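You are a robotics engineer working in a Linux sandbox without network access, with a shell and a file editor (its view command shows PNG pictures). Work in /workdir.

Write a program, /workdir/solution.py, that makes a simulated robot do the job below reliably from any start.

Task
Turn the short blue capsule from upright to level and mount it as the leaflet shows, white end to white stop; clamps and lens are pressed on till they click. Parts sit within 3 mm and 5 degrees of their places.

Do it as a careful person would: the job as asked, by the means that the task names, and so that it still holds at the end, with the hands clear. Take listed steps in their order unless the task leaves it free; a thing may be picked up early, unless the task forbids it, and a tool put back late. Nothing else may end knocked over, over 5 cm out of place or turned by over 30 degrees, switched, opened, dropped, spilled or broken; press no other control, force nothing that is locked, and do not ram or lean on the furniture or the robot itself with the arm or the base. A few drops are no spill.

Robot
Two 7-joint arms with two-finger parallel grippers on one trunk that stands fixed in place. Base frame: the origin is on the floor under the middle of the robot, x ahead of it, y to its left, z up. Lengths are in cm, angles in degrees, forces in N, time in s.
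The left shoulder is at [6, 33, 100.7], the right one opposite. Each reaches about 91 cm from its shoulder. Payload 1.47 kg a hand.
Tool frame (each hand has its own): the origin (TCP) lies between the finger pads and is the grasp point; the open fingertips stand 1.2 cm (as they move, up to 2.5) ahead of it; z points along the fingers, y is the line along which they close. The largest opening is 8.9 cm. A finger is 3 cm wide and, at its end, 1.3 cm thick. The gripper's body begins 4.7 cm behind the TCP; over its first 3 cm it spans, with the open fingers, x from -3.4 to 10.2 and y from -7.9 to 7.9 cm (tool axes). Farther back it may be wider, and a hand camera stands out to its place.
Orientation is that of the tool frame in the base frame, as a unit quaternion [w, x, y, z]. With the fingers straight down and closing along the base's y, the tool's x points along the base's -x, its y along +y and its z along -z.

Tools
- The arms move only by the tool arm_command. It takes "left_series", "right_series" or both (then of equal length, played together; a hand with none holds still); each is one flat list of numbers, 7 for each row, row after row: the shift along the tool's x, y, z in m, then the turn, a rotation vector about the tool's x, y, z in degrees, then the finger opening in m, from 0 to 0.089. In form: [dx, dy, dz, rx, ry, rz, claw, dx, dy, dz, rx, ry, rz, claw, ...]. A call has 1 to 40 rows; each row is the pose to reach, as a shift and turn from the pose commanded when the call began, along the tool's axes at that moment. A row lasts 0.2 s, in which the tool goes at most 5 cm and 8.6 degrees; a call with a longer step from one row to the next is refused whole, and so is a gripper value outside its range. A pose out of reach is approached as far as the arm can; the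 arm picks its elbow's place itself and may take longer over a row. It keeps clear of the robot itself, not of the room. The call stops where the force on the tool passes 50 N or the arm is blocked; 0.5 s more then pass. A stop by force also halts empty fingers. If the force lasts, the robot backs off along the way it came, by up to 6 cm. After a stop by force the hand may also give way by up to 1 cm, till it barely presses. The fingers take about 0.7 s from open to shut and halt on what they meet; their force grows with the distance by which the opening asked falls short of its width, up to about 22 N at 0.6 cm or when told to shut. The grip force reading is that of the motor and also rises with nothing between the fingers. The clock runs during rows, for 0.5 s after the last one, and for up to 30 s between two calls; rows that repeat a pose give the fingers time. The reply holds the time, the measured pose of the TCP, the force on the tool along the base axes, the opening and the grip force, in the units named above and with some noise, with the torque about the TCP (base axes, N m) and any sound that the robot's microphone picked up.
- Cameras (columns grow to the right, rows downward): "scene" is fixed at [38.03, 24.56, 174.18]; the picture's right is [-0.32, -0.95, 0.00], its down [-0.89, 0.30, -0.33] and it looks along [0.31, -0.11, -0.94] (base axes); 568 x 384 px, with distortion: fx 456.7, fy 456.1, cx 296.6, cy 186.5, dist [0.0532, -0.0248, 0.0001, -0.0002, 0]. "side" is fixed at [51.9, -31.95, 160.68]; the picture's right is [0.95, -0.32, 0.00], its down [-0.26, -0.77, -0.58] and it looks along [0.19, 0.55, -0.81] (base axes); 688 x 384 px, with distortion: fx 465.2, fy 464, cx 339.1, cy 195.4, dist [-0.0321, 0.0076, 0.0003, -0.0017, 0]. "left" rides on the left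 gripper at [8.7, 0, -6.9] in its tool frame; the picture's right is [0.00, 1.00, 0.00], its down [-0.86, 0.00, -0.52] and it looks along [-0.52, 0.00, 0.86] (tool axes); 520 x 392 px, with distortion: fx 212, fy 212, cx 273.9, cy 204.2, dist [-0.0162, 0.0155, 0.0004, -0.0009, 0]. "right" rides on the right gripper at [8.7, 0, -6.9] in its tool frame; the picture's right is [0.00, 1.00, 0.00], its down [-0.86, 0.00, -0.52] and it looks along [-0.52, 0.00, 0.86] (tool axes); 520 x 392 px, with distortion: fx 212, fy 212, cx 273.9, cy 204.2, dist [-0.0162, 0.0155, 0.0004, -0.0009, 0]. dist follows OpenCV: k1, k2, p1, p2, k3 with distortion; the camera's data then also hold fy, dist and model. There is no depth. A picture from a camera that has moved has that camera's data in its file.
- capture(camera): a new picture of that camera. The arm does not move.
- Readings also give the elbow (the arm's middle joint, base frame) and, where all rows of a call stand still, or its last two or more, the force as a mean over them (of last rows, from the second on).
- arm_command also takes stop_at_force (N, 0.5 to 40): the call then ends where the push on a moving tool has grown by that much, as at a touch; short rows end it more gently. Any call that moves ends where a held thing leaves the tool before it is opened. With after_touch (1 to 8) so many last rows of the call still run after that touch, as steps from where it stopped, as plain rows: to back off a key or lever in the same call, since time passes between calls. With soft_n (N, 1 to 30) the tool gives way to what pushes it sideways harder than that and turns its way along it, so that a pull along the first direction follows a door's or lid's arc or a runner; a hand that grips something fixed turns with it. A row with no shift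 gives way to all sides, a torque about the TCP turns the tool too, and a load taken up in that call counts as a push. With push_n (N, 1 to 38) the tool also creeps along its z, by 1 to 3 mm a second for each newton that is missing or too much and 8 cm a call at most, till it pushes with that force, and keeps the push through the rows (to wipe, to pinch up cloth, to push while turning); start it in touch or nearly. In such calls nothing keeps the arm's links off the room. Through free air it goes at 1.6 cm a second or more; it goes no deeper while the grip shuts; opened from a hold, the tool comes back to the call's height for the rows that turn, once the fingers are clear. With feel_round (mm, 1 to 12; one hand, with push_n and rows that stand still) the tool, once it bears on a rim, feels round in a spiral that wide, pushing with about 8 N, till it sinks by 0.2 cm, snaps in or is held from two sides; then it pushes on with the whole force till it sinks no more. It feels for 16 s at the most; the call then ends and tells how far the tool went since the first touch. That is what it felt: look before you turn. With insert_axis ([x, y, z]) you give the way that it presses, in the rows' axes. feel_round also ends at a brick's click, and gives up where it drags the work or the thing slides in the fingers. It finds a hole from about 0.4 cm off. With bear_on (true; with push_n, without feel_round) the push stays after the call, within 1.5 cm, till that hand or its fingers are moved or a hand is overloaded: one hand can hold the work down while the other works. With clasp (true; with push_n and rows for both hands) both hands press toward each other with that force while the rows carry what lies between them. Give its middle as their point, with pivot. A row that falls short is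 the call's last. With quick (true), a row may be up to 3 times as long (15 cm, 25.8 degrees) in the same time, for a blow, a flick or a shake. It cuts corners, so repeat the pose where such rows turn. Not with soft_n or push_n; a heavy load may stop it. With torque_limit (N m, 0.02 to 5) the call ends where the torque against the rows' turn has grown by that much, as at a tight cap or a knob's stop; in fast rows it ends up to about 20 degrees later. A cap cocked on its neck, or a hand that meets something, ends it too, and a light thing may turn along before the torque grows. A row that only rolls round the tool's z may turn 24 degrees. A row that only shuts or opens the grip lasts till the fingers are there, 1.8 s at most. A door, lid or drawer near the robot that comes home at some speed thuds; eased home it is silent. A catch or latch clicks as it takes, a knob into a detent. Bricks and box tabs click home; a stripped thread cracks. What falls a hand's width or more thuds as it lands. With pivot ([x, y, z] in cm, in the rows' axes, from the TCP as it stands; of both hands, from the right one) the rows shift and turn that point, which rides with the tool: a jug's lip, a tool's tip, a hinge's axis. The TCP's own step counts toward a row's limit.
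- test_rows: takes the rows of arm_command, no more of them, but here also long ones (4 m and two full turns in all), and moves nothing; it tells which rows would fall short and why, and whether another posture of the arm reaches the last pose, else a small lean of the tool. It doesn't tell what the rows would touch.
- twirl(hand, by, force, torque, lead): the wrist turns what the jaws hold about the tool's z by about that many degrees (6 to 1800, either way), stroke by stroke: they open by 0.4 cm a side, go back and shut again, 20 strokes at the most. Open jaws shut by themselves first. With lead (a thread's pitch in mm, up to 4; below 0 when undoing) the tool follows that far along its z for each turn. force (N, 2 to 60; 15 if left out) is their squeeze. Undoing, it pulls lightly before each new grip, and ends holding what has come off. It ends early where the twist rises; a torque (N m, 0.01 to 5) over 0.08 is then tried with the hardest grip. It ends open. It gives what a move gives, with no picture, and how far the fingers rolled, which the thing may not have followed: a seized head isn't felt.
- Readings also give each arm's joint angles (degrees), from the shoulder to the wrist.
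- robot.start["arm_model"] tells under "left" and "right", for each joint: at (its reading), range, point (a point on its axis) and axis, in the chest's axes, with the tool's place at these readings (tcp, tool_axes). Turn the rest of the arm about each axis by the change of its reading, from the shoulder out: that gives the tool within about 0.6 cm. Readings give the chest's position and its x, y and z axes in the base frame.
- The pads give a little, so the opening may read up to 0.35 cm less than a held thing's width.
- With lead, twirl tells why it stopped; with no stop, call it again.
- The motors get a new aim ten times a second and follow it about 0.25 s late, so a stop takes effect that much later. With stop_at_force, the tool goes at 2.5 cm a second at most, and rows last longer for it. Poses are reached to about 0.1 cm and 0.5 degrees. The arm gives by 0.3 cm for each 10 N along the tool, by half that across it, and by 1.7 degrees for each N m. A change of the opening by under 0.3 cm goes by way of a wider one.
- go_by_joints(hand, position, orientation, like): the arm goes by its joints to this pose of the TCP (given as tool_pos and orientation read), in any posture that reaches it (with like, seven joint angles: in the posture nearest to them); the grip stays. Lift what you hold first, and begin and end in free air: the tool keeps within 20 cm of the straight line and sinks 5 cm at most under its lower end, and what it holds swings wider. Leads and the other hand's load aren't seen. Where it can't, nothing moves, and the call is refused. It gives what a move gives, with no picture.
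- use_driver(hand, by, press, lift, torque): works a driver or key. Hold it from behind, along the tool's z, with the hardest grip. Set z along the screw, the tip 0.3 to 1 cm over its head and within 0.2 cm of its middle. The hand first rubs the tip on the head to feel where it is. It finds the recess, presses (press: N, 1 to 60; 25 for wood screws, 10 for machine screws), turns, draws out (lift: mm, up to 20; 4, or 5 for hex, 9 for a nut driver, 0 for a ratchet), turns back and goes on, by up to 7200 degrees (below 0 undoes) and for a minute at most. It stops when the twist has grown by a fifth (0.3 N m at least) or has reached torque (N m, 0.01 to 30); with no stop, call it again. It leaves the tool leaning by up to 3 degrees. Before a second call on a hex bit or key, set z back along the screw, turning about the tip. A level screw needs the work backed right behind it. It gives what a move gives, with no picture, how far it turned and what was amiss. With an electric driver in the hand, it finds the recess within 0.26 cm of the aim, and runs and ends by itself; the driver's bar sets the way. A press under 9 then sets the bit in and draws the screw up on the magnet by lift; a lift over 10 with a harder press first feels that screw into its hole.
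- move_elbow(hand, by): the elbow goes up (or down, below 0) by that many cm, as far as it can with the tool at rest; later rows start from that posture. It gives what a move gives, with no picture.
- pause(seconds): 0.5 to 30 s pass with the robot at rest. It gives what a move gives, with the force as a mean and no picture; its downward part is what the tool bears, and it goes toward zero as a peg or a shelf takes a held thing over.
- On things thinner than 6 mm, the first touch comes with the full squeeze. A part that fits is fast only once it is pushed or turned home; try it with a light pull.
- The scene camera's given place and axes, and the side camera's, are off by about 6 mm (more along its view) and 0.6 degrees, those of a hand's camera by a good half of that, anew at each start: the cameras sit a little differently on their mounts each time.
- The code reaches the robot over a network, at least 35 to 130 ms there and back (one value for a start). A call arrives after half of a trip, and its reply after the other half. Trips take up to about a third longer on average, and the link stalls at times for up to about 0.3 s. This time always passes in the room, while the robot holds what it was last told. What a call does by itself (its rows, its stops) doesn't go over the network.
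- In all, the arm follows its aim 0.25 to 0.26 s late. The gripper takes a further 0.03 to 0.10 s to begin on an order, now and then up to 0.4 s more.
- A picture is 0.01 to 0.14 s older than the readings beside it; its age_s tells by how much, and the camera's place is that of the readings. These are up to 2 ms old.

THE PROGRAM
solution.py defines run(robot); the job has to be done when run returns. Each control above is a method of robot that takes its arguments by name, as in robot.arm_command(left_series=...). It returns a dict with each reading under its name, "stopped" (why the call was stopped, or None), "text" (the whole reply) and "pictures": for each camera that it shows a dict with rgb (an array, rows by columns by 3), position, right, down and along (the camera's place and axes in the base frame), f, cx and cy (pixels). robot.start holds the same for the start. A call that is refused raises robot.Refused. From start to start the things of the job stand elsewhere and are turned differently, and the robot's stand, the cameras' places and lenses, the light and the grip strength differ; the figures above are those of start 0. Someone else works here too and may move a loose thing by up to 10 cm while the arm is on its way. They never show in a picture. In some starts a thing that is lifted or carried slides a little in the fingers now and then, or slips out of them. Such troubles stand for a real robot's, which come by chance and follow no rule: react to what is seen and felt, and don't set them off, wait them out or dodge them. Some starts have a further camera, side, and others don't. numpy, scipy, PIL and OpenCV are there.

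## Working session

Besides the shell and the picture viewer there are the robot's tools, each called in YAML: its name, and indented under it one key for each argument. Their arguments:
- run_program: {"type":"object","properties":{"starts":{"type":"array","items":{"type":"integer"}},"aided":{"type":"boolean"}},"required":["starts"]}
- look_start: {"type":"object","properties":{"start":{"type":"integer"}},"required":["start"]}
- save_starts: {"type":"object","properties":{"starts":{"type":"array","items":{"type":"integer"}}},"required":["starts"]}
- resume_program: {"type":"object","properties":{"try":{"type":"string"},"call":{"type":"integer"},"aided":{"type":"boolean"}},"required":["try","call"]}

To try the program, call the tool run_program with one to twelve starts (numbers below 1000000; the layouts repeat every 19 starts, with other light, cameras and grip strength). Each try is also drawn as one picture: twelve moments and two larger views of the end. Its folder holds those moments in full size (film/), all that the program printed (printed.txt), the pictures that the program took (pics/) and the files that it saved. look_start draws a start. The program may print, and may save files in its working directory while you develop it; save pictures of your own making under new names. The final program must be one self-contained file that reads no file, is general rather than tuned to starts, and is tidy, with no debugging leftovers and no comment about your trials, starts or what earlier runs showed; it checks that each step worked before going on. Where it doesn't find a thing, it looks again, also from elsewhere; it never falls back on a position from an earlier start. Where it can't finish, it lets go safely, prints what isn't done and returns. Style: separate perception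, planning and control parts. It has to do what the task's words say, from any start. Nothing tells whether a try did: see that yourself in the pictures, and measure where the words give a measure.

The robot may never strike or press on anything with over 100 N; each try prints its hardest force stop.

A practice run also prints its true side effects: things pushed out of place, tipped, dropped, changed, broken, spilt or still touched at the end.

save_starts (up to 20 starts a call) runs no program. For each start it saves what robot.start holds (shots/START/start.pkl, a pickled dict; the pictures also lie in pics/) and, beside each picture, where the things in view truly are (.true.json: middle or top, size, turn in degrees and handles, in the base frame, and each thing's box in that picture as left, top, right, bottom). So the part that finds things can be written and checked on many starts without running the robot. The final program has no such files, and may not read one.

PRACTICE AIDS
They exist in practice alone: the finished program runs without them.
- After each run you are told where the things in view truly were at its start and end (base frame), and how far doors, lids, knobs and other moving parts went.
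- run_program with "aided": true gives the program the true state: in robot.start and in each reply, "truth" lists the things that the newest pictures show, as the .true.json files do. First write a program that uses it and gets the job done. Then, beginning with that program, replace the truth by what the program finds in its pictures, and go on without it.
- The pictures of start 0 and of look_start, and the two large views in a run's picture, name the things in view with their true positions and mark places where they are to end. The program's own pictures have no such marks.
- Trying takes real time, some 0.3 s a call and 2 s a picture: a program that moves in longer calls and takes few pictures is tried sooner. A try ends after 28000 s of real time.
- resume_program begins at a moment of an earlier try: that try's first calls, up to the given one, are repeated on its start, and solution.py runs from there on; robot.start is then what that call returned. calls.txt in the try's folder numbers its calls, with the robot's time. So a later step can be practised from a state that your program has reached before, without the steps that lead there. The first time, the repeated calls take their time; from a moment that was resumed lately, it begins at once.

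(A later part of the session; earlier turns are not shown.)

```bash
cd /workdir/dev; cat p20_view.py
```

```text
# ======================================================================
# Perception: one picture
# ======================================================================

class View:
    """One picture with its camera model; pose is that of the camera in the base frame."""

    def __init__(self, picture):
        axes = np.array([picture["right"], picture["down"], picture["along"]], float).T
        self.pose = pose(picture["position"], Rotation.from_matrix(axes).as_matrix())
        self.focal = np.array([picture["f"], picture.get("fy", picture["f"])], np.float32)
        self.centre = np.array([picture["cx"], picture["cy"]], np.float32)
        self.lens = [float(k) for k in picture.get("dist", [0] * 5)]
        self.rgb = np.asarray(picture["rgb"])[..., :3].astype(np.float32)
        self.size = np.array(self.rgb.shape[1::-1])
        self.arms = np.zeros((0, 4))    # balls that cover the robot
        self.tool = None                # the pose of the tool that the camera rides on
        self.own = []                   # (shape, pose) of that hand's fingers, palm and load

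    @property
    def eye(self):
        return self.pose[:3, 3]

    def project(self, points):
        """Pixels of points given in the camera's frame."""
        x, y = (points[..., k] / np.maximum(points[..., 2], 0.01) for k in (0, 1))
        k1, k2, p1, p2, k3 = self.lens
        r2 = np.minimum(x * x + y * y, 3.0)
        radial = 1 + r2 * (k1 + r2 * (k2 + r2 * k3))
        u = x * radial + 2 * p1 * x * y + p2 * (r2 + 2 * x * x)
        v = y * radial + 2 * p2 * x * y + p1 * (r2 + 2 * y * y)
        return np.stack([u, v], -1) * self.focal + self.centre

    def pixels(self, points):
        return self.project(apply(inverse(self.pose), points))

    def inside(self, pixels, border=3):
        return ((pixels > border) & (pixels < self.size - 1 - border)).all(-1)

    def at(self, image, pixels):
        """The image's values at these pixels; its border stands for all beyond it."""
        columns, rows = (np.clip(pixels[..., k] + 0.5, 0, int(self.size[k]) - 1).astype(np.int32)
                         for k in (0, 1))
        return image[rows, columns]

    def covered_by(self, solid, p):
        """The (rows, columns) of the pixels that show a solid or border on it, and its depths."""
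        mask, p = np.zeros(self.rgb.shape[:2], np.uint8), inverse(self.pose) @ p
        corners = apply(p, solid.corners)
        ahead = corners[corners[:, 2] > 0.5]
        if len(ahead) > 2:
            outline = cv2.convexHull(self.project(ahead).astype(np.int32))
            cv2.fillConvexPoly(mask, outline, 1)
            cv2.polylines(mask, [outline], True, 1, 5)
        rays = np.c_[(np.c_[columns, rows] - self.centre) / self.focal, np.ones(len(rows))]
        depths = solid.entries(inverse(p)[:3, 3], rays @ p[:3, :3])
        return (rows, columns), np.minimum(depths, corners[:, 2].max())

    def uncovered(self, things=(), look=None):
        """A mask: for each pixel, the depth out to which it tells of a thing that is sought.

        That is 0 where the robot shows, or one of the given (shape, pose) pairs. But with the
        look of what is sought, their pieces of other colours only hide what lies behind them.
        """
        mask = np.zeros(self.rgb.shape[:2], np.float32)
        mask[1:-1, 1:-1] = 1e3
        centres = apply(inverse(self.pose), self.arms[:, :3])
        for centre, radius in zip(centres, self.arms[:, 3]):
            if centre[2] > 2 * radius:
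                spot = np.clip(self.project(centre), -5e3, 5e3).astype(int).tolist()
                cv2.circle(mask, spot, int(radius * self.focal[0] / centre[2]), 0, -1)
        pieces = [(True, solid, p) for shape, p in self.own for solid in shape.solids]
        pieces += [(look is None or solid.look in (look, PLAIN), solid, p) for shape, p in things
                   for solid in shape.solids if solid.look != PLAIN or shape is LEAFLET.shape]
        for misleads, solid, p in sorted(pieces, key=lambda piece: piece[0]):
            pixels, depths = self.covered_by(solid, p)
            mask[pixels] = np.where(depths < mask[pixels], depths * (not misleads), mask[pixels])
        return mask

    def sees(self, mask, points):
        """The pixels of points in the camera's frame, and whether the mask lets them show."""
        pixels = self.project(points)
        return pixels, self.at(mask, pixels) > np.maximum(points[..., 2] - 0.5, 0)

    def evidence(self, look):
        """Where a thing of that look may show; a stud, label or clamp may lie over blue."""
        image = cv2.blur(self.colours[look], (3, 3))
        return self.closed(image, 3) if look == BLUE else image

    def closed(self, image, width):
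        """The image with its low spots filled, up to about this width on the bench."""
        size = int(width * self.focal[0] / max(self.eye[2] - BENCH, 15)) | 1
        return cv2.morphologyEx(image, cv2.MORPH_CLOSE, np.ones((size, size)))

    def bench_colour(self):
        spots = self.pixels(grid(np.arange(53, 84, 1.5), np.arange(-45, 46, 1.5), [BENCH]))
        spots = spots[self.at(self.uncovered(), spots) > 0]
        samples = self.at(self.rgb, spots) if len(spots) > 20 else self.rgb.reshape(-1, 3)
        return np.median(samples, axis=0) + 1

    def colours(self):
        """For each look, how much each pixel has it, from 0 to 1."""
        red, green, blue = np.moveaxis(self.rgb / self.bench_colour, 2, 0)
        level = (red + green + blue) / 3
        bluish = ramp((blue - np.maximum(red, green)) / (blue + 0.15), 0.12, 0.28)
        orange = ramp((red - blue) / (red + 0.15), 0.33, 0.5)
        orange *= ramp(red / (green + 0.01), 1.1, 1.25)
        ground = self.closed(cv2.blur(level, (3, 3)), 6)
        dark = ramp(level / (np.clip(ground, 0.55, 1.25)), 0.75, 0.55) * (1 - bluish) * (1 - orange)
        return {PLAIN: 1 - np.maximum.reduce([dark, bluish, orange]), DARK: dark, BLUE: bluish,
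                ORANGE: orange}

    def channels(self):
        """For each look, a picture that is low inside things of that look.

        Lenses blur in linear light, so edges are located there.
        """
        red, green, blue = np.moveaxis((self.rgb / self.bench_colour) ** 2.2 * 0.6, 2, 0)
        grey = (red + green + blue) / 3
        return {PLAIN: grey, DARK: grey, BLUE: (red + green - blue) / 2, ORANGE: blue - red / 2}

    def find_edges(self, pixels, normals, looks, reach):
        """Search along each outward normal; gives the offset of the edge and its contrast."""
        steps = np.arange(-reach - 1.5, reach + 1.51, 0.5)
        tangents = normals[:, ::-1] * [1, -1]
        spots = (pixels[:, None, None] + steps[None, :, None, None] * normals[:, None, None]
                 + np.array([-1.0, 0, 1])[None, None, :, None] * tangents[:, None, None])
        spots = np.moveaxis(spots, -1, 0)[::-1]

        def sample(look, rows):
            image = self.channels[look]
            return ndimage.map_coordinates(image, spots[:, rows], order=1, mode="nearest").mean(2)

        level = sample(PLAIN, slice(None))
        profiles = level.copy()
        for look in (BLUE, ORANGE):
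            profiles[looks == look] = sample(look, looks == look)
        slope = ndimage.gaussian_filter1d(profiles, 1.3, axis=1, order=1, mode="nearest") * 2
        slope = np.where((looks == PLAIN)[:, None], np.abs(slope), slope)
        contrast = slope / (ndimage.gaussian_filter1d(level, 2, axis=1, mode="nearest") + 0.04)
        peaks = np.zeros(slope.shape, bool)
        peaks[:, 2:-2] = (slope[:, 2:-2] > slope[:, 1:-3]) & (slope[:, 2:-2] >= slope[:, 3:-1])
        merit = np.sqrt(np.clip(contrast - 0.025, 0, 0.6)) * np.exp(-(steps / reach) ** 2) * peaks
        best = np.clip(merit.argmax(1), 1, len(steps) - 2)
        rows = np.arange(len(pixels))
        before, at, after = (slope[rows, best + k] for k in (-1, 0, 1))
        fine = np.clip((after - before) / np.maximum(2 * (2 * at - before - after), 1e-9), -1, 1)
        return steps[best] + fine * 0.5, np.where(merit.max(1) > 0, contrast[rows, best], 0.0)


def likeness(view, mask, shape, poses):
    """How well the picture's colours match the shape at each pose: 1 fully, 0 not at all."""
    poses = (inverse(view.pose) @ poses).astype(np.float32)
    axes, origins = poses[:, :3, :3], poses[:, None, :3, 3]
    x, y, z = (-(origins @ axes)[:, 0] - shape.centre).T
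    sights = np.round(np.c_[np.arctan2(y, x) * 5, np.arctan2(z, np.hypot(x, y)) * 5,
                            np.log(x * x + y * y + z * z)]).astype(int)
    codes = sights @ (10000, 100, 1)
    total, share = np.zeros(len(poses)), np.zeros(len(poses))
    for code in np.unique(codes):
        rows = np.flatnonzero(codes == code)
        azimuth, elevation, remoteness = sights[rows[0]]
        for look, points in shape.probes(azimuth / 5, elevation / 5, np.exp(remoteness / 2)):
            spots, seen = view.sees(mask, points @ axes[rows].swapaxes(1, 2) + origins[rows])
            values = view.at(view.colours[shape.look if look is None else look], spots)
            part = seen.mean(1)
            mean = (values * seen).mean(1) / np.maximum(part, 1e-6)
            if look == shape.look:
                total[rows] += mean
                share[rows] = part
            elif look is None:
                total[rows] -= np.where(part > 0.2, mean, 0.5)
            else:
                total[rows] += 0.2 * (mean - (1 if look == PLAIN else 0.3)) * part
    return total * ramp(share, 0.15, 0.6)


def joint_likeness(sights, shape, poses):
    """The mean likeness over (view, mask) pairs."""
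    return np.mean([likeness(view, mask, shape, poses) for view, mask in sights], 0)


def polish(rate, shape, poses, spread, keep=6, rounds=4):
    """The (score, pose) that is rated best near the best of these poses of a shape.

    Poses are varied along and about the base axes by the six spreads, less and less.
    """
    if not len(poses):
        return 0.0, None
    chance = np.random.default_rng(0)
    for k in range(rounds + 1):
        scores = rate(poses)
        best = poses[np.argsort(-scores)[:keep]]
        starts = np.repeat(best, 40, axis=0)
        nudges = from_twist(chance.normal(size=(len(starts), 6)) * spread * 0.75 ** k)
        middles = starts[:, :3] @ np.r_[shape.centre, 1]
        poses = np.r_[best, about(middles, nudges) @ starts]
    return scores.max(), best[0]


def search_bench(view, mask, shape, rests, area):
    """The best (likeness, pose) of a shape that rests on the bench with its anchor in the area."""
    step = 0.8 if shape.look == BLUE else 0.6
    evidence, poses = view.evidence(shape.look) * (mask > 0), []
    plane = np.stack(np.meshgrid(*(np.arange(*span, step) for span in area), BENCH), -1)
    for rest in rests:
        anchor = apply(rest, shape.anchor)
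        spots = plane[view.at(evidence, view.pixels(plane + anchor * (0, 0, 1))) > 0.4]
        poses.append(pose(spots - anchor * (1, 1, 0)) @ rest)
    rate = functools.partial(likeness, view, mask, shape)
    return polish(rate, shape, np.concatenate(poses), (0.3, 0.3, 0, 0, 0, 5), keep=12)


def search_space(sights, shape, place, others):
    """The best (likeness, pose) of a shape that may lie anyhow near a place, from several views.

    Poses are drawn at random; those are tried that keep best within the space that shows the
    shape's colour from all sides. It can't reach into the bench or the other (shape, pose) pairs.
    """
    step, size = 0.4, np.array([80, 80, 48])
    corner = np.r_[place[:2] - step * size[:2] / 2, BENCH - step]
    cells = corner + step * (np.moveaxis(np.indices(size), 0, -1) + 0.5)
    taken = np.any([cells[..., 2] < BENCH]
                   + [other.contains(apply(inverse(p), cells)) for other, p in others], 0)
    votes = []
    for view, mask in sights:
        pixels, seen = view.sees(mask, apply(inverse(view.pose), cells))
        votes.append(np.where(seen, view.at(view.evidence(shape.look), pixels), 0.5))
    filled = np.pad((np.min(votes, 0) * np.max(votes, 0))[1:-1, 1:-1, 1:-1], 1) - 2 * taken
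    anchors, chance = cells[filled > 0.4], np.random.default_rng(0)
    core = chance.permutation((shape.skin - 0.2 * shape.skin_normals)[shape.skin_looks == shape.look])

    def share(volume, points, poses):
        spots = points @ poses[:, :3, :3].swapaxes(1, 2) + poses[:, None, :3, 3]
        return volume[tuple(np.clip(((spots - corner) / step).astype(int), 0, size - 1).T)].mean(0)

    def rate(poses):
        return joint_likeness(sights, shape, poses) - 3 * share(taken, core[:150], poses)

    poses = np.zeros((0, 4, 4))
    for _ in range(20 if len(anchors) else 0):
        axes = Rotation.from_quat(chance.normal(size=(30000, 4))).as_matrix()
        drawn = pose(chance.choice(anchors, len(axes)), axes) @ pose(-shape.anchor)
        poses = np.r_[poses, drawn[np.argsort(-share(filled, core[:24], drawn))[:150]]]
    return polish(rate, shape, poses, (0.4, 0.4, 0.4, 7, 7, 7), 50, 7)


def white_contrast(view, mask, shape, p):
    """How much lighter the shape's white mark shows than the same spot at its other end.

    This is the logarithm of their ratio, and 0 where they don't both show.
    """
    mark, normals = shape.solids[0].surface(0.2)
    levels = []
    for end in (p, p @ turn("z", 180)):
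        eye = apply(inverse(end), view.eye)
        facing = (normals * unit(eye - mark)).sum(1) * ~shape.hides(mark, eye, -0.02)
        shown = facing > 0.6 * np.sort(facing)[-30]
        spots = view.pixels(apply(end, mark[shown]))
        spots = spots[view.at(mask, spots) > 0]
        if len(spots) < 10:
            return 0.0
        levels.append(np.percentile(view.at(view.rgb, spots)[:, :2].mean(1), 35) + 1)
    return np.log(levels[0] / levels[1])


def find_leaflet(view):
    """The best (score, pose) of a printed sheet that is lighter than what lies round it."""
    level, mask = cv2.blur(view.rgb.mean(2), (3, 3)) + 1, view.uncovered()
    printed = cv2.dilate(view.colours[BLUE], np.ones((9, 9))) * (mask > 0)
    along, up = np.arange(-19, 20, 1.9), np.arange(3, 29, 3.5)
    inside, outside = (
        np.r_[grid(along, [0], [inset]), grid((inset - 21, 21 - inset), [0], up),
              grid(along[::4], [0], [30.5 - inset])] for inset in (1.1, -1.3))
    face = grid(np.arange(-16, 18, 4), [0], np.arange(4, 27, 4))
    spots = grid(np.arange(70, 110, 1.0), np.arange(-45, 46, 1.5), [BENCH])

    def pixels(points, yaw):
        return view.pixels(spots[:, None] + apply(turn("z", yaw) @ LEAFLET.stand, points))

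    spots = spots[view.at(printed, pixels(face, -90)).mean(1) > 0.05]
    best = (0.0, None)
    for yaw in LEAFLET.yaws if len(spots) else ():
        inner, outer = pixels(inside, yaw), pixels(outside, yaw)
        lighter = ramp(view.at(level, inner) / view.at(level, outer), 1.04, 1.2)
        scores = np.where(view.at(mask, inner) * view.at(mask, outer) > 0, lighter, 0.25).mean(1)
        scores *= ramp(view.at(printed, pixels(face, yaw)).mean(1), 0, 0.12)
        if scores.max() > best[0]:
            best = (scores.max(), pose(spots[scores.argmax()]) @ turn("z", yaw) @ LEAFLET.stand)
    return best


class Tracer:
    """Matches the edges of a shape to those of one picture, but where blockers hide them."""

    def __init__(self, view, shape, blockers=(), outline_only=False):
        self.view, self.shape = view, shape
        self.blockers, self.outline_only = blockers, outline_only
        self.chosen = self.outward = self.looks = self.main = self.borne_out = None

    def choose(self, p):
        """Pick the edge points that show with the shape at pose p."""
        view, shape, eye = self.view, self.shape, apply(inverse(p), self.view.eye)
        shown, outline = shape.edges_from(eye)
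        points, outward = shape.points[shown], shape.outward(shown, eye)
        free = outline & ~shape.behind(points + 0.12 * outward, eye)
        keep = view.inside(view.pixels(apply(p, points))) & (free | (not self.outline_only))
        for other, q in self.blockers:
            keep &= ~other.hides(apply(inverse(q) @ p, points), apply(inverse(q), view.eye), 0.12)
        looks = shape.edge_looks[shown]
        self.chosen, self.outward = shown[keep], outward[keep]
        self.looks = np.where(outline & (free | (looks != DARK)), looks, PLAIN)[keep]
        self.main = (outline & (looks != PLAIN))[keep]

    def match(self, p, nudged, reach):
        """For each point: how each nudged pose shifts it, how far off its edge is, its weight."""
        view, points = self.view, self.shape.points[self.chosen]
        pixels = view.pixels(apply(p, points))
        along = view.pixels(apply(p, points + 0.01 * self.shape.tangents[self.chosen])) - pixels
        away = view.pixels(apply(p, points + 0.01 * self.outward)) - pixels
        normals = unit(along)[:, ::-1] * [1, -1]
        normals *= np.where((normals * away).sum(1, keepdims=True) < 0, -1, 1)
        offsets, contrast = view.find_edges(pixels, normals, self.looks, reach)
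        self.borne_out = ((np.abs(offsets) < 1.0) & (contrast > 0.05))[self.main]
        shifts = [((view.pixels(apply(q, points)) - pixels) * normals).sum(1) for q in nudged]
        weights = ramp(contrast, 0, 0.15) / (1 + (3 * offsets / reach) ** 2) / reach
        return np.transpose(shifts), offsets, weights


def fit_edges(tracers, start, frame, spread, reach):
    """Move a shape from start till its edges lie on those of one picture or several.

    It moves along and about the axes of frame, by about as much as the six spreads allow.
    Reach is how many pixels its edges may be off at first. Gives the pose, and the share
    of its edges that the pictures bear out.
    """
    local, twist, stiffness = inverse(frame) @ start, np.zeros(6), 1 / np.square(spread)
    reaches = [r for r in (12, 10, 8, 7, 6, 5, 4, 3) if r <= reach] + [2.5, 2, 1.5, 1.5]
    for k, reach in enumerate(reaches):
        p, *nudged = frame @ from_twist(twist + np.eye(7, 6, -1) * 1e-3) @ local
        for tracer in tracers if k % 2 == 0 else ():
            tracer.choose(p)
        tracers = [tracer for tracer in tracers if len(tracer.chosen) >= 12]
        if not tracers:
            return start, 0.0
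        matches = [tracer.match(p, nudged, reach) for tracer in tracers]
        shifts, offsets, weights = (np.concatenate(column) for column in zip(*matches))
        slopes = shifts.T * 1e3
        twist += np.linalg.solve((slopes * weights) @ slopes.T + np.diag(stiffness),
                                 slopes @ (weights * offsets) - stiffness * twist)
    borne_out = np.concatenate([tracer.borne_out for tracer in tracers])
    return frame @ from_twist(twist) @ local, borne_out.sum() / max(len(borne_out), 12)
```

```bash
cd /workdir/dev; cat p30_scene.py
```

```text
# ======================================================================
# Perception: the bench and the hand
# ======================================================================

def fit_mount(view, opening):
    """How a hand's camera is off its nominal place, from the fingers' outline: (twist, support)."""
    tracer = Tracer(view, finger_shape(opening), view.own[1:2], outline_only=True)
    fits = [fit_edges([tracer], pose(view.pose[:3, :3] @ offset) @ view.tool, view.pose,
                      [0.4] * 3 + [0.3] * 3, 10)
            for offset in grid((-0.5, 0, 0.5), (-0.4, 0, 0.4), [0])]
    tool, support = max(fits, key=lambda fit: fit[1])
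    return to_twist(inverse(tool @ CAMERA) @ view.pose), support


def between_pads(grip, grasp):
    """The pose in the tool frame that a part takes from grip as the pads close on it."""
    x, _, z, _, swing, _ = to_twist(grip @ grasp.tool)
    return from_twist([x, 0, z, 0, swing, 0]) @ inverse(grasp.tool)


def fit_grip(view, kind, grip, opening):
    """The pose of a held part in the tool frame, and its support.

    Between the pads a part can only slide along them and swing about the closing line.
    It is taken to lie as before unless the picture shows it elsewhere.
    """
    pads = view.tool @ shift(z=fingertip(opening) - 1)
    fits = []
    for nudge in [np.zeros(3), *grid((-0.5, 0, 0.5), (0, 0.6), (-12, 0, 12))]:
        start = pads @ from_twist([nudge[0], 0, nudge[1], 0, nudge[2], 0]) @ inverse(pads)
        fits.append(fit_edges([Tracer(view, kind.shape, view.own[:2])], start @ view.tool @ grip,
                              pads, (0.3, 0.04, 0.2, 0.5, 3, 0.5), 7))
        if fits[0][1] > 0.65:
            break
    found, support = max(fits, key=lambda fit: fit[1])
    before, after = (view.pixels(apply(p, kind.shape.skin)) for p in (view.tool @ grip, found))
    moved = np.linalg.norm(after - before, axis=1)[view.inside(before)].mean() > 0.8
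    return inverse(view.tool) @ found if moved else grip, support


def round_about(point, radius):
    return [(c - radius, c + radius) for c in point[:2]]


def best_of(found):
    return max(found, key=lambda pair: pair[0])


class Bench:
    """What is known of the things on the bench, kept up to date from pictures."""

    def __init__(self):
        self.leaflet, self.bracket = Thing(LEAFLET), Thing(BRACKET)
        self.parts = [Thing(CAPSULE), Thing(CLAMP), Thing(CLAMP), Thing(LENS)]
        self.things = [self.leaflet, self.bracket, *self.parts]
        self.assembly = BRACKET.shape

    def loose(self, kind=None):
        return [p for p in self.parts if p.seat is None and kind in (None, p.kind)]

    def free_seats(self, kind):
        return [seat for seat in kind.seats if not any(p.seat is seat for p in self.parts)]

    def seats_for(self, part):
        """The free seats of a part's kind; or just the one that it has dropped into."""
        seats = self.free_seats(part.kind)
        poses = [self.bracket.pose @ seat for seat in seats]
        return [seat for seat, p in zip(seats, poses) if near(part.nearest(p), p, 1, 10)] or seats

    def shape(self, thing):
        return self.assembly if thing is self.bracket else thing.kind.shape

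    def placed(self, but=()):
        """(shape, pose) of all that stands on the bench at a known place."""
        return [(self.shape(t), t.pose) for t in self.things if t.pose is not None and t not in but]

    def set_seat(self, part, seat):
        """Count a part as mounted; from then on it is found as a piece of the bracket."""
        part.seat = seat
        part.forget()
        solids = BRACKET.shape.solids + [solid.moved(p.seat) for p in self.parts
                                         if p.seat is not None for solid in p.kind.shape.solids]
        self.assembly = Shape(solids, BLUE, (-2, 0, 4)) if len(self.loose()) < 4 else BRACKET.shape

    # ---------- from afar ----------

    def spot(self, views, thing, rests):
        """The best (likeness, pose) of a thing anywhere on the bench, by its colours."""
        others = self.placed(but=[thing])
        return best_of(search_bench(view, view.uncovered(others), self.shape(thing), rests, WORK_AREA)
                       for view in views)

    def survey(self, views, things):
        """Look for things that stand as they were laid out."""
        if self.leaflet.pose is None:
            score, p = best_of(map(find_leaflet, views))
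            self.leaflet.pose = p if score > 0.5 else None
        for thing in things:
            kind = thing.kind
            score, p = self.spot(views, thing, [turn("z", yaw) @ kind.stand for yaw in kind.yaws])
            thing.pose = p if score > 0.55 else None

    def sighting(self, views, part):
        """The rough pose of a part that may have fallen over, or None."""
        score, p = self.spot(views, part, part.kind.attitudes(15))
        return p if score > 0.65 else None

    def align(self, view):
        """Shift a fixed camera so that it shows the bracket where a hand's camera measured it."""
        offsets = grid(np.arange(-3, 3.1, 0.25), np.arange(-3, 3.1, 0.25), [0])
        scores = likeness(view, view.uncovered(), self.assembly, pose(offsets) @ self.bracket.pose)
        if scores.max() > 0.55:
            view.pose = pose(-offsets[scores.argmax()]) @ view.pose

    # ---------- from close by ----------

    def refine(self, view, thing, start, play):
        """Fit a thing's edges in a close picture, from a pose that is off by about play."""
        shape, others = self.shape(thing), self.placed(but=[thing, self.leaflet])
        middle = apply(start, shape.centre)
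        reach = np.clip(2 + 1.5 * play * view.focal[0] / np.linalg.norm(middle - view.eye), 3, 12)
        is_round = thing.kind is LENS and abs(start[2, 2]) > 0.9
        spread = (play, play, 0.1, 0.3, 0.3, 0.01 if is_round else 8 * play)
        p, support = fit_edges([Tracer(view, shape, view.own + others)], start, pose(middle),
                               spread, reach)
        x, y, _, _, _, yaw = to_twist(about(-middle, p @ inverse(start)))
        return about(middle, shift(x, y) @ turn("z", yaw)) @ start, support

    def white_end_first(self, sights, thing, p):
        """Pose p or the same end for end, as the white mark tells; None if that is in doubt."""
        if not thing.kind.white_end:
            return p
        contrast = sum(white_contrast(*sight, self.shape(thing), p) for sight in sights)
        if abs(contrast) < 0.7:
            if not thing.seen_close:
                return None
            contrast = p[:3, 0] @ thing.pose[:3, 0]
        return p if contrast > 0 else p @ turn("z", 180)

    def measure(self, view, thing, radius=13.0):
        """Find a thing in a close picture, resting as it did, within radius of where it was.

        Tells whether it was found.
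        """
        shape, rest = self.shape(thing), pose(-thing.middle * (1, 1, 0) - (0, 0, BENCH)) @ thing.pose
        mask = view.uncovered(self.placed(but=[thing, self.leaflet]))
        # The lens is nearly a ball: only a close fit of its outline tells how it lies.
        rests, enough = ([rest], 0.78) if thing.kind is LENS else (thing.kind.turns(rest, 10), 0.45)
        score, p = 0.0, None
        if thing.seen_close:
            rate = functools.partial(likeness, view, mask, shape)
            score, p = polish(rate, shape, thing.pose[None], (0.4, 0.4, 0, 0, 0, 3))
        for reach in (4.0, radius):
            if score < 0.75:
                area = round_about(thing.middle, reach + np.hypot(*(apply(rest, shape.anchor)[:2])))
                score, p = best_of([(score, p), search_bench(view, mask, shape, rests, area)])
        if score < 0.55:
            return False
        p, support = self.refine(view, thing, p, 0.4)
        return support > enough and self.accept([(view, mask)], thing, p)

    def accept(self, sights, thing, p):
        """Take p as a thing's pose if it is clear which end is which; tells whether it is."""
        p = self.white_end_first(sights, thing, p)
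        if p is not None:
            thing.pose, thing.seen_close = p, True
        return p is not None

    def locate(self, view, thing, radius=13.0):
        """Measure a thing anew, where it was or else nearby; tells whether it was found."""
        if thing.seen_close:
            p, support = self.refine(view, thing, thing.pose, 0.3)
            if support > 0.4:
                return self.accept([(view, view.uncovered())], thing, p)
        return self.measure(view, thing, radius)

    def measure_neighbours(self, view, thing):
        """Measure the other loose parts that a close picture shows near a thing."""
        for other in self.loose():
            if other is not thing and other.pose is not None and gap(other.pose, thing.pose)[0] < 18:
                if view.inside(view.pixels(apply(other.pose, other.kind.shape.corners)), 15).all():
                    self.measure(view, other, 4.0)

    def examine(self, views, part, place):
        """Find a part that may lie anyhow near a place, from several sides; tells whether it did."""
        shape, others = part.kind.shape, self.placed(but=[part])
        sights = [(view, view.uncovered(others, shape.look)) for view in views]
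        tracers = [Tracer(view, shape, view.own + others) for view in views]

        def fit(start):
            frame = pose(apply(start, shape.centre))
            p, support = fit_edges(tracers, start, frame, [0.3] * 3 + [4] * 3, 5)
            score = joint_likeness(sights, shape, p[None])[0]
            return (score + support) * (score > 0.55 and support > 0.4), p

        score, p = search_space(sights, shape, place, others)
        starts = [self.bracket.pose @ seat for seat in self.free_seats(part.kind)]
        if score > 0.5:
            attitudes = LENS.attitudes(20) if part.kind is LENS else []
            starts += [p] + [pose(apply(p, shape.centre) - apply(a, shape.centre)) @ a for a in attitudes]
        merit, p = best_of(map(fit, starts))
        if merit < 1.1 or not self.accept(sights, part, self.settled(part.kind, p)):
            return False
        for twin in self.loose(part.kind):
            if twin is not part and twin.pose is not None and not twin.seen_close:
                if np.linalg.norm(twin.middle - part.middle) < 3.5:     # this was that one
                    twin.forget()
        return True

    def settled(self, kind, p):
        """A measured pose, put right by what is known of how the part can rest there."""
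        if kind is LENS:
            p = Thing(kind, p).nearest(turn("y", -90))
        points, middle = apply(p, kind.shape.skin), apply(p, kind.shape.centre)
        on_plate = (np.abs(apply(inverse(self.bracket.pose), points)[:, :2]) < PLATE[:2]).all(1)
        floor = BENCH + PLATE[2] * (on_plate.mean() > 0.5)
        p, rest = max(itertools.product([p @ s for s in kind.symmetries], kind.rests + kind.falls),
                      key=lambda pair: pair[0][2, :3] @ pair[1][2, :3])
        righting = Rotation.align_vectors([(0, 0, 1)], [p[:3, :3] @ rest[2, :3]])[0]
        height, tilt = points[:, 2].min() - floor, np.degrees(righting.magnitude())
        if height < 0.4 and tilt < 6 or height < 1 and not on_plate.any() and tilt < 45:
            p = about(middle, pose(axes=righting.as_matrix())) @ p
            return shift(z=floor + rest[2, 3] - p[2, 3]) @ p
        return shift(z=max(BENCH - points[:, 2].min(), 0)) @ p

    def shows_seated(self, view, part, seat):
        """Whether a close picture shows a part in a seat, and the right way round."""
        shape, p = part.kind.shape, self.bracket.pose @ seat
        tracer = Tracer(view, shape, view.own + self.placed(but=[part, self.leaflet]))
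        found, support = fit_edges([tracer], p, p, (0.2, 0.2, 0.2, 2, 2, 2), 4)
        if part.kind.white_end and white_contrast(view, view.uncovered(), shape, p) < -0.4:
            return False
        return support > 0.4 and near(found, p, 0.7, 8)
```

```bash
cd /workdir/dev; cat p40_arm.py p45_plan.py p47_route.py p50_rig.py
```

```text
# ======================================================================
# Planning: the arm
# ======================================================================

class Arm:
    """The kinematics of one arm, from the shoulder out: z, y, z, y, z, y, z joints."""

    UPPER = np.array([5.25, 0, 29.3])
    FORE = np.array([-7.75, 0, 34.25])
    WRIST = np.array([-7.6, 0, 24.68])
    FLANGE = np.diag([-1.0, -1, 1])

    def __init__(self, hand, start):
        model = start.get("arm_model", {}).get(hand)
        self.side = 1 if hand == "left" else -1
        self.signs = np.array([-self.side, 1] * 3 + [-self.side])
        self.shoulder = np.array([6.0, 33.0 * self.side, 100.7])
        self.limits = np.array([(-175, 175), (-116, 118), (-175, 175), (-3, 181), (-175, 175),
                                (-95, 178), (-175, 175)], float)
        if model:
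            self.shoulder = np.add(start["chest position"], model["point"][1])
            self.limits = np.array(model["range"], float)

    def frames(self, joints):
        """Elbow, wrist, forearm axes, tool position and tool axes, for rows of joint angles."""
        q = np.radians(np.asarray(joints, float) * self.signs)
        r = [rotations(axis, q[..., k]) for k, axis in enumerate("zyzyzyz")]
        upper = r[0] @ r[1] @ r[2]
        fore = upper @ r[3]
        hand = fore @ r[4] @ r[5]
        elbow = self.shoulder + upper @ self.UPPER
        wrist = elbow + fore @ self.FORE
        return elbow, wrist, fore, wrist + hand @ self.WRIST, hand @ r[6] @ self.FLANGE

    def tool(self, joints):
        return pose(*self.frames(joints)[3:])

    def balls(self, joints):
        """Balls (x, y, z, radius) round the upper arm and the forearm, for rows of angles."""
        elbow, wrist, fore = self.frames(joints)[:3]
        bend = elbow + fore @ (self.FORE * (1, 0, 0))
        centres = ([self.shoulder + (elbow - self.shoulder) * k for k in (0.3, 0.65, 1)]
                   + [bend + (wrist - bend) * k + fore[..., 1] * bulge * self.side
                      for k, bulge in zip(np.linspace(0, 1, 6), (0, 0, 4, 7, 6, 2))])
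        centres = np.stack(centres, -2)
        radii = np.broadcast_to([7.5, 7.5, 8, 7, 6.5, 6.5, 6, 6, 7], centres.shape[:-1])
        return np.concatenate([centres, radii[..., None]], -1)

    def postures(self, tool):
        """Joint angles that put the tool at this pose, for steps of the last joint's angle."""
        q7 = np.radians(np.arange(-174, 175, 2.0))
        hand = tool[:3, :3] @ self.FLANGE @ rotations("z", -q7)
        span = tool[:3, 3] - hand @ self.WRIST - self.shoulder
        a, b = np.linalg.norm(self.UPPER), np.linalg.norm(self.FORE)
        bend = ((span ** 2).sum(1) - a * a - b * b) / (2 * a * b)
        q7, hand, span, bend = (v[np.abs(bend) < 1] for v in (q7, hand, span, bend))
        q4 = np.arctan2(*self.UPPER[::2]) - np.arctan2(*self.FORE[::2]) + np.arccos(bend)
        in_fore = rotations("y", -q4) @ self.UPPER + self.FORE
        in_hand = np.einsum("nji,nj->ni", hand, span)
        slope = in_fore[:, 2] / np.hypot(in_hand[:, 0], in_hand[:, 2])
        q7, hand, q4, in_fore, in_hand, slope = (
            v[np.abs(slope) < 1] for v in (q7, hand, q4, in_fore, in_hand, slope))
        found = []
        for branch in BOTH:
            q6 = branch * np.arccos(slope) - np.arctan2(in_hand[:, 0], in_hand[:, 2])
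            turned = np.einsum("nij,nj->ni", rotations("y", q6), in_hand)
            q5 = np.arctan2(in_fore[:, 1], in_fore[:, 0]) - np.arctan2(turned[:, 1], turned[:, 0])
            upper = hand @ rotations("y", -q6) @ rotations("z", -q5) @ rotations("y", -q4)
            for s in BOTH:
                q1 = np.arctan2(s * upper[:, 1, 2], s * upper[:, 0, 2])
                q2 = s * np.arccos(np.clip(upper[:, 2, 2], -1, 1))
                q3 = np.arctan2(s * upper[:, 2, 1], -s * upper[:, 2, 0])
                found.append(np.stack([q1, q2, q3, q4, q5, q6, q7], 1))
        joints = (np.degrees(np.concatenate(found)) * self.signs + 180) % 360 - 180
        return joints[self.slack(joints).min(1) > 4]

    def track(self, joints, tool):
        """Rows of postures, changed as little as a nearby tool pose needs; and what they miss by."""
        nudges = np.r_[np.zeros((1, 7)), np.eye(7) * 0.01]
        for _ in range(4):
            position, axes = self.frames(joints[:, None] + nudges)[3:]
            twist = np.cross(axes, tool[:3, :3], axis=-2).sum(-1) * 15
            errors = np.concatenate([tool[:3, 3] - position, twist], -1)
            slopes = (errors[:, :1] - errors[:, 1:]) / 0.01
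            steps = np.linalg.solve(slopes.swapaxes(1, 2) @ slopes + np.eye(6) * 1e-3,
                                    errors[:, 0, :, None])
            joints = joints + np.clip(slopes @ steps, -15, 15)[..., 0]
        return joints, np.linalg.norm(errors[:, 0], axis=1)

    def slack(self, joints):
        return np.minimum(joints - self.limits[:, 0], self.limits[:, 1] - joints)

    def strain(self, joints):
        """How awkward postures are: near a limit, stretched out, twisted or bent back."""
        return ((ramp(self.slack(joints), 25, 0) ** 2).sum(-1) * 2
                + ramp(joints[..., 3], 65, 30) ** 2 * 5 + ramp(joints[..., 5], -50, -80) * 2
                + (joints[..., 2] / 45) ** 2 + (joints[..., 4] / 130) ** 2)


# ======================================================================
# Planning: grasps, routes and paths
# ======================================================================

BACK = 6.0          # the straight way in to a grasp and out of it
HEADROOM = 10.5     # over the bench, for whatever travels
BERTH = 9.0         # kept from loose parts where there is a choice
PARKED = np.array([-45.0, -15, 0, 115, 0, 80, 0])     # either arm, swung out of the way


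def moved_balls(balls, position, axes):
    """Balls given in the tool frame, for rows of tool positions and axes."""
    centres = position[:, None] + np.einsum("nij,kj->nki", axes, balls[:, :3])
    return np.concatenate([centres, np.broadcast_to(balls[:, 3:], centres.shape[:2] + (1,))], -1)


class Obstacles:
    """The bench top, the robot's mast and other arm, and a box round each solid."""

    def __init__(self, placed, other_arm):
        boxes = [(p @ pose(solid.centre), solid.half_size) for shape, p in placed
                 for solid in shape.solids] + [(shift(-2, 0, 120), (9, 7, 50))]
        self.centres = np.array([frame[:3, 3] for frame, _ in boxes])
        self.axes = np.array([frame[:3, :3] for frame, _ in boxes])
        self.halves = np.array([half for _, half in boxes])
        self.other_arm = other_arm

    def clearance(self, balls, bench=True):
        """For each row of balls, how far they keep from everything."""
        centres, radii = balls[..., :3], balls[..., 3]
        low, high = centres.min((0, 1)) - 12, centres.max((0, 1)) + 12
        size = np.linalg.norm(self.halves, axis=1, keepdims=True)
        least = centres[..., 2] - BENCH if bench else np.full(radii.shape, 99.0)
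        for k in np.flatnonzero(((self.centres + size > low) & (self.centres - size < high)).all(1)):
            outside = np.maximum(np.abs((centres - self.centres[k]) @ self.axes[k]) - self.halves[k], 0)
            least = np.minimum(least, np.sqrt((outside ** 2).sum(-1)))
        for ball in self.other_arm:
            if ((ball[:3] + ball[3] > low) & (ball[:3] - ball[3] < high)).all():
                least = np.minimum(least, np.linalg.norm(centres - ball[:3], axis=-1) - ball[3] - 2)
        return (least - radii).min(1)


@dataclass
class Stop:
    """Where and how a hand takes or leaves a part."""
    hand: str
    grasp: Grasp
    part: np.ndarray        # the part's pose there
    above: np.ndarray       # the tool over it, high enough to travel with the part
    clear: np.ndarray       # the empty tool, drawn back and high enough to travel
    joints: dict            # a posture for each of these two
    cost: float


@dataclass
class Route:
    thing: Thing
    take: Stop
    leave: Stop                 # None where any free spot will do
    cost: float
    seat: np.ndarray = None     # None where the part is only set down, for a new grasp


def cheapest(options):
    return min(filter(None, options), key=lambda option: option.cost, default=None)


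class Planner:
    """Chooses postures and paths that reach and touch nothing."""

    def __init__(self, start, bench):
        self.arms = {hand: Arm(hand, start) for hand in HANDS}
        self.bench = bench

    def cover(self, hand, joints):
        """Balls that cover an arm and its hand."""
        arm, joints = self.arms[hand], np.array([joints], float)
        balls = np.concatenate(hand_balls(WIDE_OPEN))
        return np.r_[arm.balls(joints)[0], moved_balls(balls, *arm.frames(joints)[3:])[0]]

    @staticmethod
    def lowest(tool, opening=4.0):
        """The height of the lowest point of a hand."""
        balls = np.concatenate(hand_balls(opening))
        return (apply(tool, balls[:, :3])[:, 2] - balls[:, 3]).min()

    def obstacles(self, hand, but=(), other_joints=PARKED, berth=0):
        balls, placed = self.cover(other_hand(hand), other_joints), self.bench.placed(but)
        for part in self.bench.loose() if berth else ():
            if part.pose is not None:
                corners = apply(part.pose, part.kind.shape.corners)
                spans = zip(corners.min(0) - (berth, berth, 0), corners.max(0) + (berth, berth, 0))
                placed.append((Shape([Solid(grid(*spans))], grain=10), np.eye(4)))
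        return Obstacles(placed, balls[balls[:, 3] > 1])

    def follow(self, hand, tool, further, obstacles):
        """The easiest posture for a tool pose, and on from it to further ones: (cost, postures).

        None if the arm has no such postures that touch nothing.
        """
        arm, body = self.arms[hand], hand_balls(WIDE_OPEN)[1][:-4]
        postures = arm.postures(tool)
        postures = postures[np.argsort(arm.strain(postures))[:75:5]]
        if not len(postures):
            return None
        tracks = [arm.track(postures, other) for other in further]
        runs = np.stack([postures] + [joints for joints, _ in tracks], 1)
        every = runs.reshape(-1, 7)
        links, own = arm.balls(every), moved_balls(body, *arm.frames(every)[3:])
        apart = np.linalg.norm(links[:, :, None, :3] - own[:, None, :, :3], axis=-1)
        good = (apart - links[:, :, None, 3] - own[:, None, :, 3]).min((1, 2)) > 0
        good &= (obstacles.clearance(links) > 1.5) & (arm.slack(every).min(1) > 3)
        good = np.all([*good.reshape(runs.shape[:2]).T, *(miss < 0.3 for _, miss in tracks)], 0)
        swing = np.abs(runs - runs[:, :1]).max((1, 2))
        costs = np.where(good, arm.strain(runs).max(1) + ramp(swing, 30, 60) * 3, np.inf)
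        return (costs.min(), runs[costs.argmin()]) if good.any() else None

    @staticmethod
    def room(grasp, tools, obstacles):
        """How far the hand's body, and its fingers, keep from things on the way through tools."""
        fingers, body = hand_balls(grasp.opening)
        way = np.concatenate([np.linspace(a[:3, 3], b[:3, 3], 4) for a, b in zip(tools, tools[1:])])
        axes = np.broadcast_to(tools[0][:3, :3], (len(way), 3, 3))
        return [obstacles.clearance(moved_balls(balls, way, axes)).min()
                for balls in (body, np.r_[fingers, hand_balls(grasp.width)[0]])]

    def fits(self, hand, grasp, thing, part):
        """Whether there is still room for a grasp, now that its part is known better."""
        contact = part @ grasp.tool
        tools = (contact @ shift(z=-BACK), contact)
        return min(self.room(grasp, tools, self.obstacles(hand, [thing]))) > -0.05

    def stop(self, hand, kind, grasp, part, obstacles):
        """The Stop for this grasp on a part at this pose, or None if the arm can't make it."""
        contact = part @ grasp.tool
        if contact[2, 2] > 0.05 or self.lowest(contact, grasp.width) < BENCH:
            return None
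        back, heights = contact @ shift(z=-BACK), apply(part, kind.shape.corners)[:, 2]
        rise = max(BENCH + HEADROOM, heights.max() + 2) - self.lowest(back)
        clear = shift(z=max(rise, 0)) @ back
        above = shift(z=max(BENCH + HEADROOM - heights.min(), kind.hover + 3)) @ contact
        wide, tight = self.room(grasp, (above, contact, back, clear), obstacles)
        found = wide > 0.4 and tight > 0.08 and self.follow(hand, contact, (above, clear), obstacles)
        if not found:
            return None
        cost, (_, over, drawn_back) = found
        cost += 3 * ramp(cost, 3, 6) + 2 * ramp(wide, 2, 0.4) + ramp(tight, 0.4, 0.08)
        return Stop(hand, grasp, part, above, clear, dict(above=over, clear=drawn_back), cost)

    def best_stop(self, hand, kind, grasp, part, obstacles):
        return cheapest(self.stop(hand, kind, grasp, part @ s, obstacles) for s in kind.symmetries)

    def footing(self, grasp, spot):
        """A spot on the bench, raised a little where the fingers reach below the part's foot."""
        lack = BENCH + 0.2 - self.lowest(spot @ grasp.tool, grasp.width)
        return shift(z=lack) @ spot if 0.1 < lack < 1.0 else spot

    def resting_places(self, thing):
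        """Free points of the bench to set a part down at, the handiest first."""
        size = np.ptp(thing.kind.shape.corners, axis=0).max() / 2
        spots = grid(np.arange(57.0 + size / 3, 72, 3), np.arange(-33, 34, 3), [BENCH])
        balls = np.c_[spots + (0, 0, 3), np.zeros(len(spots))][:, None]
        room = Obstacles(self.bench.placed([thing]), ()).clearance(balls, bench=False) - size
        order = np.argsort((spots[:, 0] - 55) / 4 + np.abs(spots[:, 1]) / 6 + 4 * ramp(room, 8, 2))
        chosen = []
        for spot in spots[order[room[order] > 2]]:
            if len(chosen) < 6 and all(np.linalg.norm(spot - other) > 7 for other in chosen):
                chosen.append(spot)
        return chosen

    def lookout(self, target, distance, slant, swing=0.0):
        """A (hand, posture) from which a hand's camera has a good view of target, or None.

        The line of sight leans by slant, and comes from the robot's side but for the swing.
        """
        options = []
        for hand in HANDS:
            obstacles = self.obstacles(hand, berth=BERTH)
            x, y, _ = target - self.arms[hand].shoulder
            for aside, roll, farther in itertools.product((0, 25, -25), (0, 80, -80, 150, -150), (0, 7)):
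                # The target is to show above the fingers, 17 degrees off the tool's z.
                heading = np.degrees(np.arctan2(y, x)) + aside + swing
                tool = (pose(target) @ turn("z", heading) @ turn("y", -slant) @ DOWN @ turn("z", roll)
                        @ shift(z=-distance - farther) @ turn("y", 17) @ pose(-CAMERA[:3, 3]))
                balls = moved_balls(np.concatenate(hand_balls(WIDE_OPEN)), tool[None, :3, 3],
                                    tool[None, :3, :3])
                found = obstacles.clearance(balls)[0] > 3 and self.follow(hand, tool, (), obstacles)
                if found:
                    folded = ramp(found[1][0, 3], 125, 160) + ramp(found[1][0, 5], 10, -40)
                    cost = found[0] + folded + abs(aside) / 30 + farther / 5 + abs(y) / 30
                    options.append((cost + abs(roll) / 300, hand, found[1][0]))
        return min(options, key=lambda option: option[0])[1:] if options else None

    def passable(self, hand, joints, target, load):
        """Whether a short straight move from this posture arrives and touches nothing."""
        arm, obstacles = self.arms[hand], self.obstacles(hand)
        (goal,), (miss,) = arm.track(joints[None], target)
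        way, balls = np.linspace(joints, goal, 6), np.r_[hand_balls(WIDE_OPEN)[1], load]
        balls = np.concatenate([moved_balls(balls, *arm.frames(way)[3:]), arm.balls(way)], 1)
        return miss < 0.3 and arm.slack(goal).min() > 3 and obstacles.clearance(balls).min() > 1

    def paths(self, hand, start, goal, load=np.zeros((0, 4)), other_joints=PARKED, berth=BERTH):
        """Paths from start to goal, the best first, each as the postures to pass on the way.

        Load is balls round a held part. Loose parts get a wide berth: they may be moved.
        """
        arm = self.arms[hand]
        obstacles = self.obstacles(hand, other_joints=other_joints, berth=berth)
        fingers, body = hand_balls(WIDE_OPEN)
        balls = np.r_[fingers[::3], body, load]

        def clearances(joints):
            tool = moved_balls(balls, *arm.frames(joints)[3:])
            return obstacles.clearance(np.concatenate([tool, arm.balls(joints)], 1))

        nodes = [np.array(start, float), np.array(goal, float)]
        ends = clearances(np.array(nodes))
        for joints in nodes[:2]:
            raised, tool = joints, arm.tool(joints)
            inward = unit((arm.shoulder - tool[:3, 3]) * (1, 1, 0))
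            for rise in (8, 18):
                raised = arm.track(raised[None], pose(inward * rise / 2 + (0, 0, rise)) @ tool)[0][0]
                nodes.append(raised)
            nodes.append(np.r_[joints[0] + joints[2], -20, 0, 100, 0, 80, joints[6]])
        nodes[2:] = [node for node in nodes[2:] if arm.slack(node).min() > 2]

        @functools.lru_cache(maxsize=None)
        def length(a, b):
            """Of the leg between two nodes; it counts more the closer it comes to things."""
            steps = int(np.abs(nodes[b] - nodes[a]).max() / 4) + 3
            room, part = clearances(np.linspace(nodes[a], nodes[b], steps)), np.linspace(0, 1, steps)
            wanted = np.minimum(ends[0] - 0.5 + 6 * part if a == 0 else 4, 4)
            wanted = np.minimum(ends[1] - 0.5 + 6 * (1 - part) if b == 1 else 4, wanted)
            short = max((wanted - room).max(), 0)
            if (room < np.minimum(wanted, 1.5)).any():
                return np.inf
            return 30 + np.linalg.norm(nodes[b] - nodes[a]) + 150 * short

        ways = [(0, *between, 1) for count in range(4)
                for between in itertools.permutations(range(2, len(nodes)), count)]
        lengths = [sum(map(length, way, way[1:])) for way in ways]
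        if berth and min(lengths) == np.inf:
            return self.paths(hand, start, goal, load, other_joints, 0)
        return [[nodes[k] for k in ways[n][1:]] for n in np.argsort(lengths) if lengths[n] < np.inf]
class Router:
    """Chooses the hand and grasp that bring a part to a seat, or at least nearer to one.

    Where no one grasp serves both ends, the part is set down in between and grasped anew.
    Shunned counts how often each (hand, grasp) has failed.
    """

    RELAY = 4.0     # the cost of setting down in between

    def __init__(self, planner, thing, shunned):
        self.planner, self.thing, self.kind, self.shunned = planner, thing, thing.kind, shunned
        self.obstacles = {hand: planner.obstacles(hand, [thing]) for hand in HANDS}
        self.places = planner.resting_places(thing)

    def price(self, stop):
        return stop.cost + stop.grasp.cost / 2 + self.shunned[stop.hand, stop.grasp]

    def stop(self, hand, grasp, part):
        return self.planner.best_stop(hand, self.kind, grasp, part, self.obstacles[hand])

    def stops(self, grasps, part):
        """The Stops of both hands with these grasps on the part at a pose, the best first."""
        stops = [self.stop(hand, grasp, part) for hand in HANDS for grasp in grasps]
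        return sorted(filter(None, stops), key=self.price)

    def serves(self, grasp, rest):
        """Whether a grasp keeps the hand off the bench with the part in this rest."""
        spots = [self.planner.footing(grasp, shift(z=BENCH) @ rest @ s) for s in self.kind.symmetries]
        return any((spot @ grasp.tool)[2, 2] < 0.05
                   and self.planner.lowest(spot @ grasp.tool, grasp.width) > BENCH + 0.08
                   for spot in spots)

    def link(self, stops, spot):
        """The best Route from one of these Stops to a spot on the bench, or None."""
        pairs = [(stop, self.stop(stop.hand, stop.grasp, self.planner.footing(stop.grasp, spot)))
                 for stop in stops]
        return cheapest(Route(self.thing, a, b, self.price(a) + b.cost) for a, b in pairs if b)

    def relays(self, takes, leaves, rests, to_beat=np.inf):
        """Routes to those spots on the bench from which one of the leaves can be reached."""
        routes = []
        for rest in rests:
            firsts, seconds = ([s for s in stops if self.serves(s.grasp, rest)][:5]
                               for stops in (takes, leaves))
            if not firsts or not seconds:
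                continue
            least = self.price(firsts[0]) + self.price(seconds[0]) + self.RELAY
            spots = [pose(place) @ turned for place in self.places
                     for turned in self.kind.turns(rest, 30)]
            for spot in spots if least + 1 < to_beat else ():
                first = self.link(firsts, spot)
                second = first and self.link(seconds, spot)
                if second:
                    routes.append(replace(first, cost=first.cost + second.cost + self.RELAY))
                    to_beat = min(to_beat, routes[-1].cost)
                    if to_beat < least + 2.5:
                        break
        return routes

    def routes(self, takes):
        """Routes from these Stops to a seat, or to a spot from which one grasp leads there."""
        bench, thing, kind = self.planner.bench, self.thing, self.kind
        seats = [(seat, stop) for seat in bench.seats_for(thing)
                 for stop in self.stops(kind.grasps, bench.bracket.pose @ seat)]
        routes = [Route(thing, take, leave, self.price(take) + self.price(leave), seat)
                  for take in takes for seat, leave in seats
                  if take.hand == leave.hand and take.grasp is leave.grasp]
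        leaves = sorted((stop for _, stop in seats), key=self.price)
        to_beat = min((route.cost for route in routes), default=np.inf)
        return routes + self.relays(takes, leaves, kind.rests, to_beat)

    def detours(self, takes):
        """Routes that only lay a part down in the open, a handier way round."""
        kind, leaves = self.kind, {}
        for place, turned in itertools.product(self.places[:1], kind.turns(kind.rests[-1], 90)):
            for hand, grasp in itertools.product(HANDS, kind.rescues):
                stop = self.stop(hand, grasp, self.planner.footing(grasp, pose(place) @ turned))
                leaves[hand, grasp] = stop or leaves.get((hand, grasp))
        return self.relays(takes, sorted(filter(None, leaves.values()), key=self.price), kind.falls)

    def extractions(self):
        """Routes that only get a part out of a tight spot."""
        part = self.thing.pose
        stops = (self.planner.stop(hand, self.kind, grasp, part, self.obstacles[hand])
                 for grasp in plucks(self.kind, tuple(-part[2, :3].round(2))) for hand in HANDS)
        return [Route(self.thing, stop, None, self.price(stop))
                for stop in itertools.islice(filter(None, stops), 20)]

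    def first_free(self, routes):
        """The cheapest of these Routes that an arm has a path to, or None."""
        return next((route for route in sorted(routes, key=lambda route: route.cost)[:12]
                     if self.planner.paths(route.take.hand, PARKED, route.take.joints["clear"])),
                    None)

    def route(self):
        """The best Route, or None."""
        thing, kind = self.thing, self.kind
        route = not thing.fallen and self.first_free(self.routes(self.stops(kind.grasps, thing.pose)))
        if not route:
            takes = self.stops(kind.grasps + kind.rescues, thing.pose)
            route = self.first_free(self.routes(takes)) or self.first_free(self.detours(takes))
        return route or self.first_free(self.extractions())
# ======================================================================
# Control: the robot's calls
# ======================================================================

class Rig:
    """The robot's moves and readings, in terms of poses."""

    def __init__(self, robot):
        self.robot, self.readings = robot, dict(robot.start)
        self.aims = {hand: self.tool(hand) for hand in HANDS}      # the poses last commanded
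        self.claws = dict.fromkeys(HANDS, WIDE_OPEN)
        self.force = np.zeros(3)    # on the tool that was last commanded
        self.clicked = False

    def tool(self, hand):
        w, x, y, z = self.readings[f"{hand}_orientation"]
        return pose(self.readings[f"{hand}_tool_pos"], Rotation.from_quat([x, y, z, w]).as_matrix())

    def joints(self, hand):
        return np.array(self.readings[f"{hand}_joint angles"], float)

    def width(self, hand):
        return self.readings[f"{hand}_gripper_width"]

    def call(self, hand, aim, control, /, **arguments):
        """Make a call that ends at aim if all goes well; gives why it was stopped, or None."""
        reply = control(**arguments)
        self.readings.update(reply)
        self.force = np.array(reply.get(f"{hand}_mean force", reply[f"{hand}_wrist_force"]), float)
        self.clicked |= any(word in str(reply.get("heard")) for word in ("snap", "click"))
        arrived = not reply["stopped"] and near(aim, self.tool(hand), 0.35, 1.5)
        self.aims[hand] = aim if arrived else self.tool(hand)
        return reply["stopped"]

    def play(self, hand, twists, **options):
        """Rows of twists from the pose last commanded."""
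        rows = [[*twist[:3] / 100, *twist[3:], self.claws[hand] / 100] for twist in twists]
        options[f"{hand}_series"] = np.ravel(rows).tolist()
        aim = self.aims[hand] @ from_twist(twists[-1])
        return self.call(hand, aim, self.robot.arm_command, **options)

    def move(self, hand, target, step=2.0, rest=1, **options):
        """Go straight to a pose, by about step in each row, and rest there for some rows."""
        twist = to_twist(inverse(self.aims[hand]) @ target)
        rows = max(np.linalg.norm(twist[:3]) / step, np.linalg.norm(twist[3:]) / 4)
        parts = np.linspace(0, np.pi, min(int(rows), 33) + 3)[1:]
        return self.play(hand, np.outer([*(1 - np.cos(parts)) / 2] + [1] * rest, twist), **options)

    def rise(self, hand, height):
        """Shift the tool up a little, whatever it bears on, and read the force there."""
        self.move(hand, shift(z=height) @ self.aims[hand], 0.3, rest=4)

    def grip(self, hand, opening):
        self.claws[hand] = opening
        self.play(hand, np.zeros((1, 6)))

    def push(self, hand, force, rows=10, **options):
        """Push straight down with a force; the push stays on."""
        down = (-self.aims[hand][2, :3]).tolist()
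        stopped = self.play(hand, np.zeros((rows, 6)), push_n=force, insert_axis=down, **options)
        self.aims[hand] = self.tool(hand)
        return stopped

    def feel(self, hand):
        """The mean force on the tool at rest."""
        self.play(hand, np.zeros((4, 6)))
        return self.force

    def swing(self, hand, arm, goal):
        """Go to a posture along a straight line in the joints, in short legs."""
        start = self.joints(hand)
        legs = int((np.abs(goal - start) / ([45] * 6 + [110])).max()) + 1
        for joints in np.linspace(start, goal, legs + 1)[1:]:
            tool = arm.tool(joints)
            x, y, z, w = Rotation.from_matrix(tool[:3, :3]).as_quat().tolist()
            stopped = self.call(hand, tool, self.robot.go_by_joints, hand=hand,
                                position=tool[:3, 3].tolist(), orientation=[w, x, y, z],
                                like=joints.tolist())
            if stopped:
                return stopped
        return None

    def picture(self, camera):
        return self.robot.capture(camera=camera)["pictures"][camera]
```

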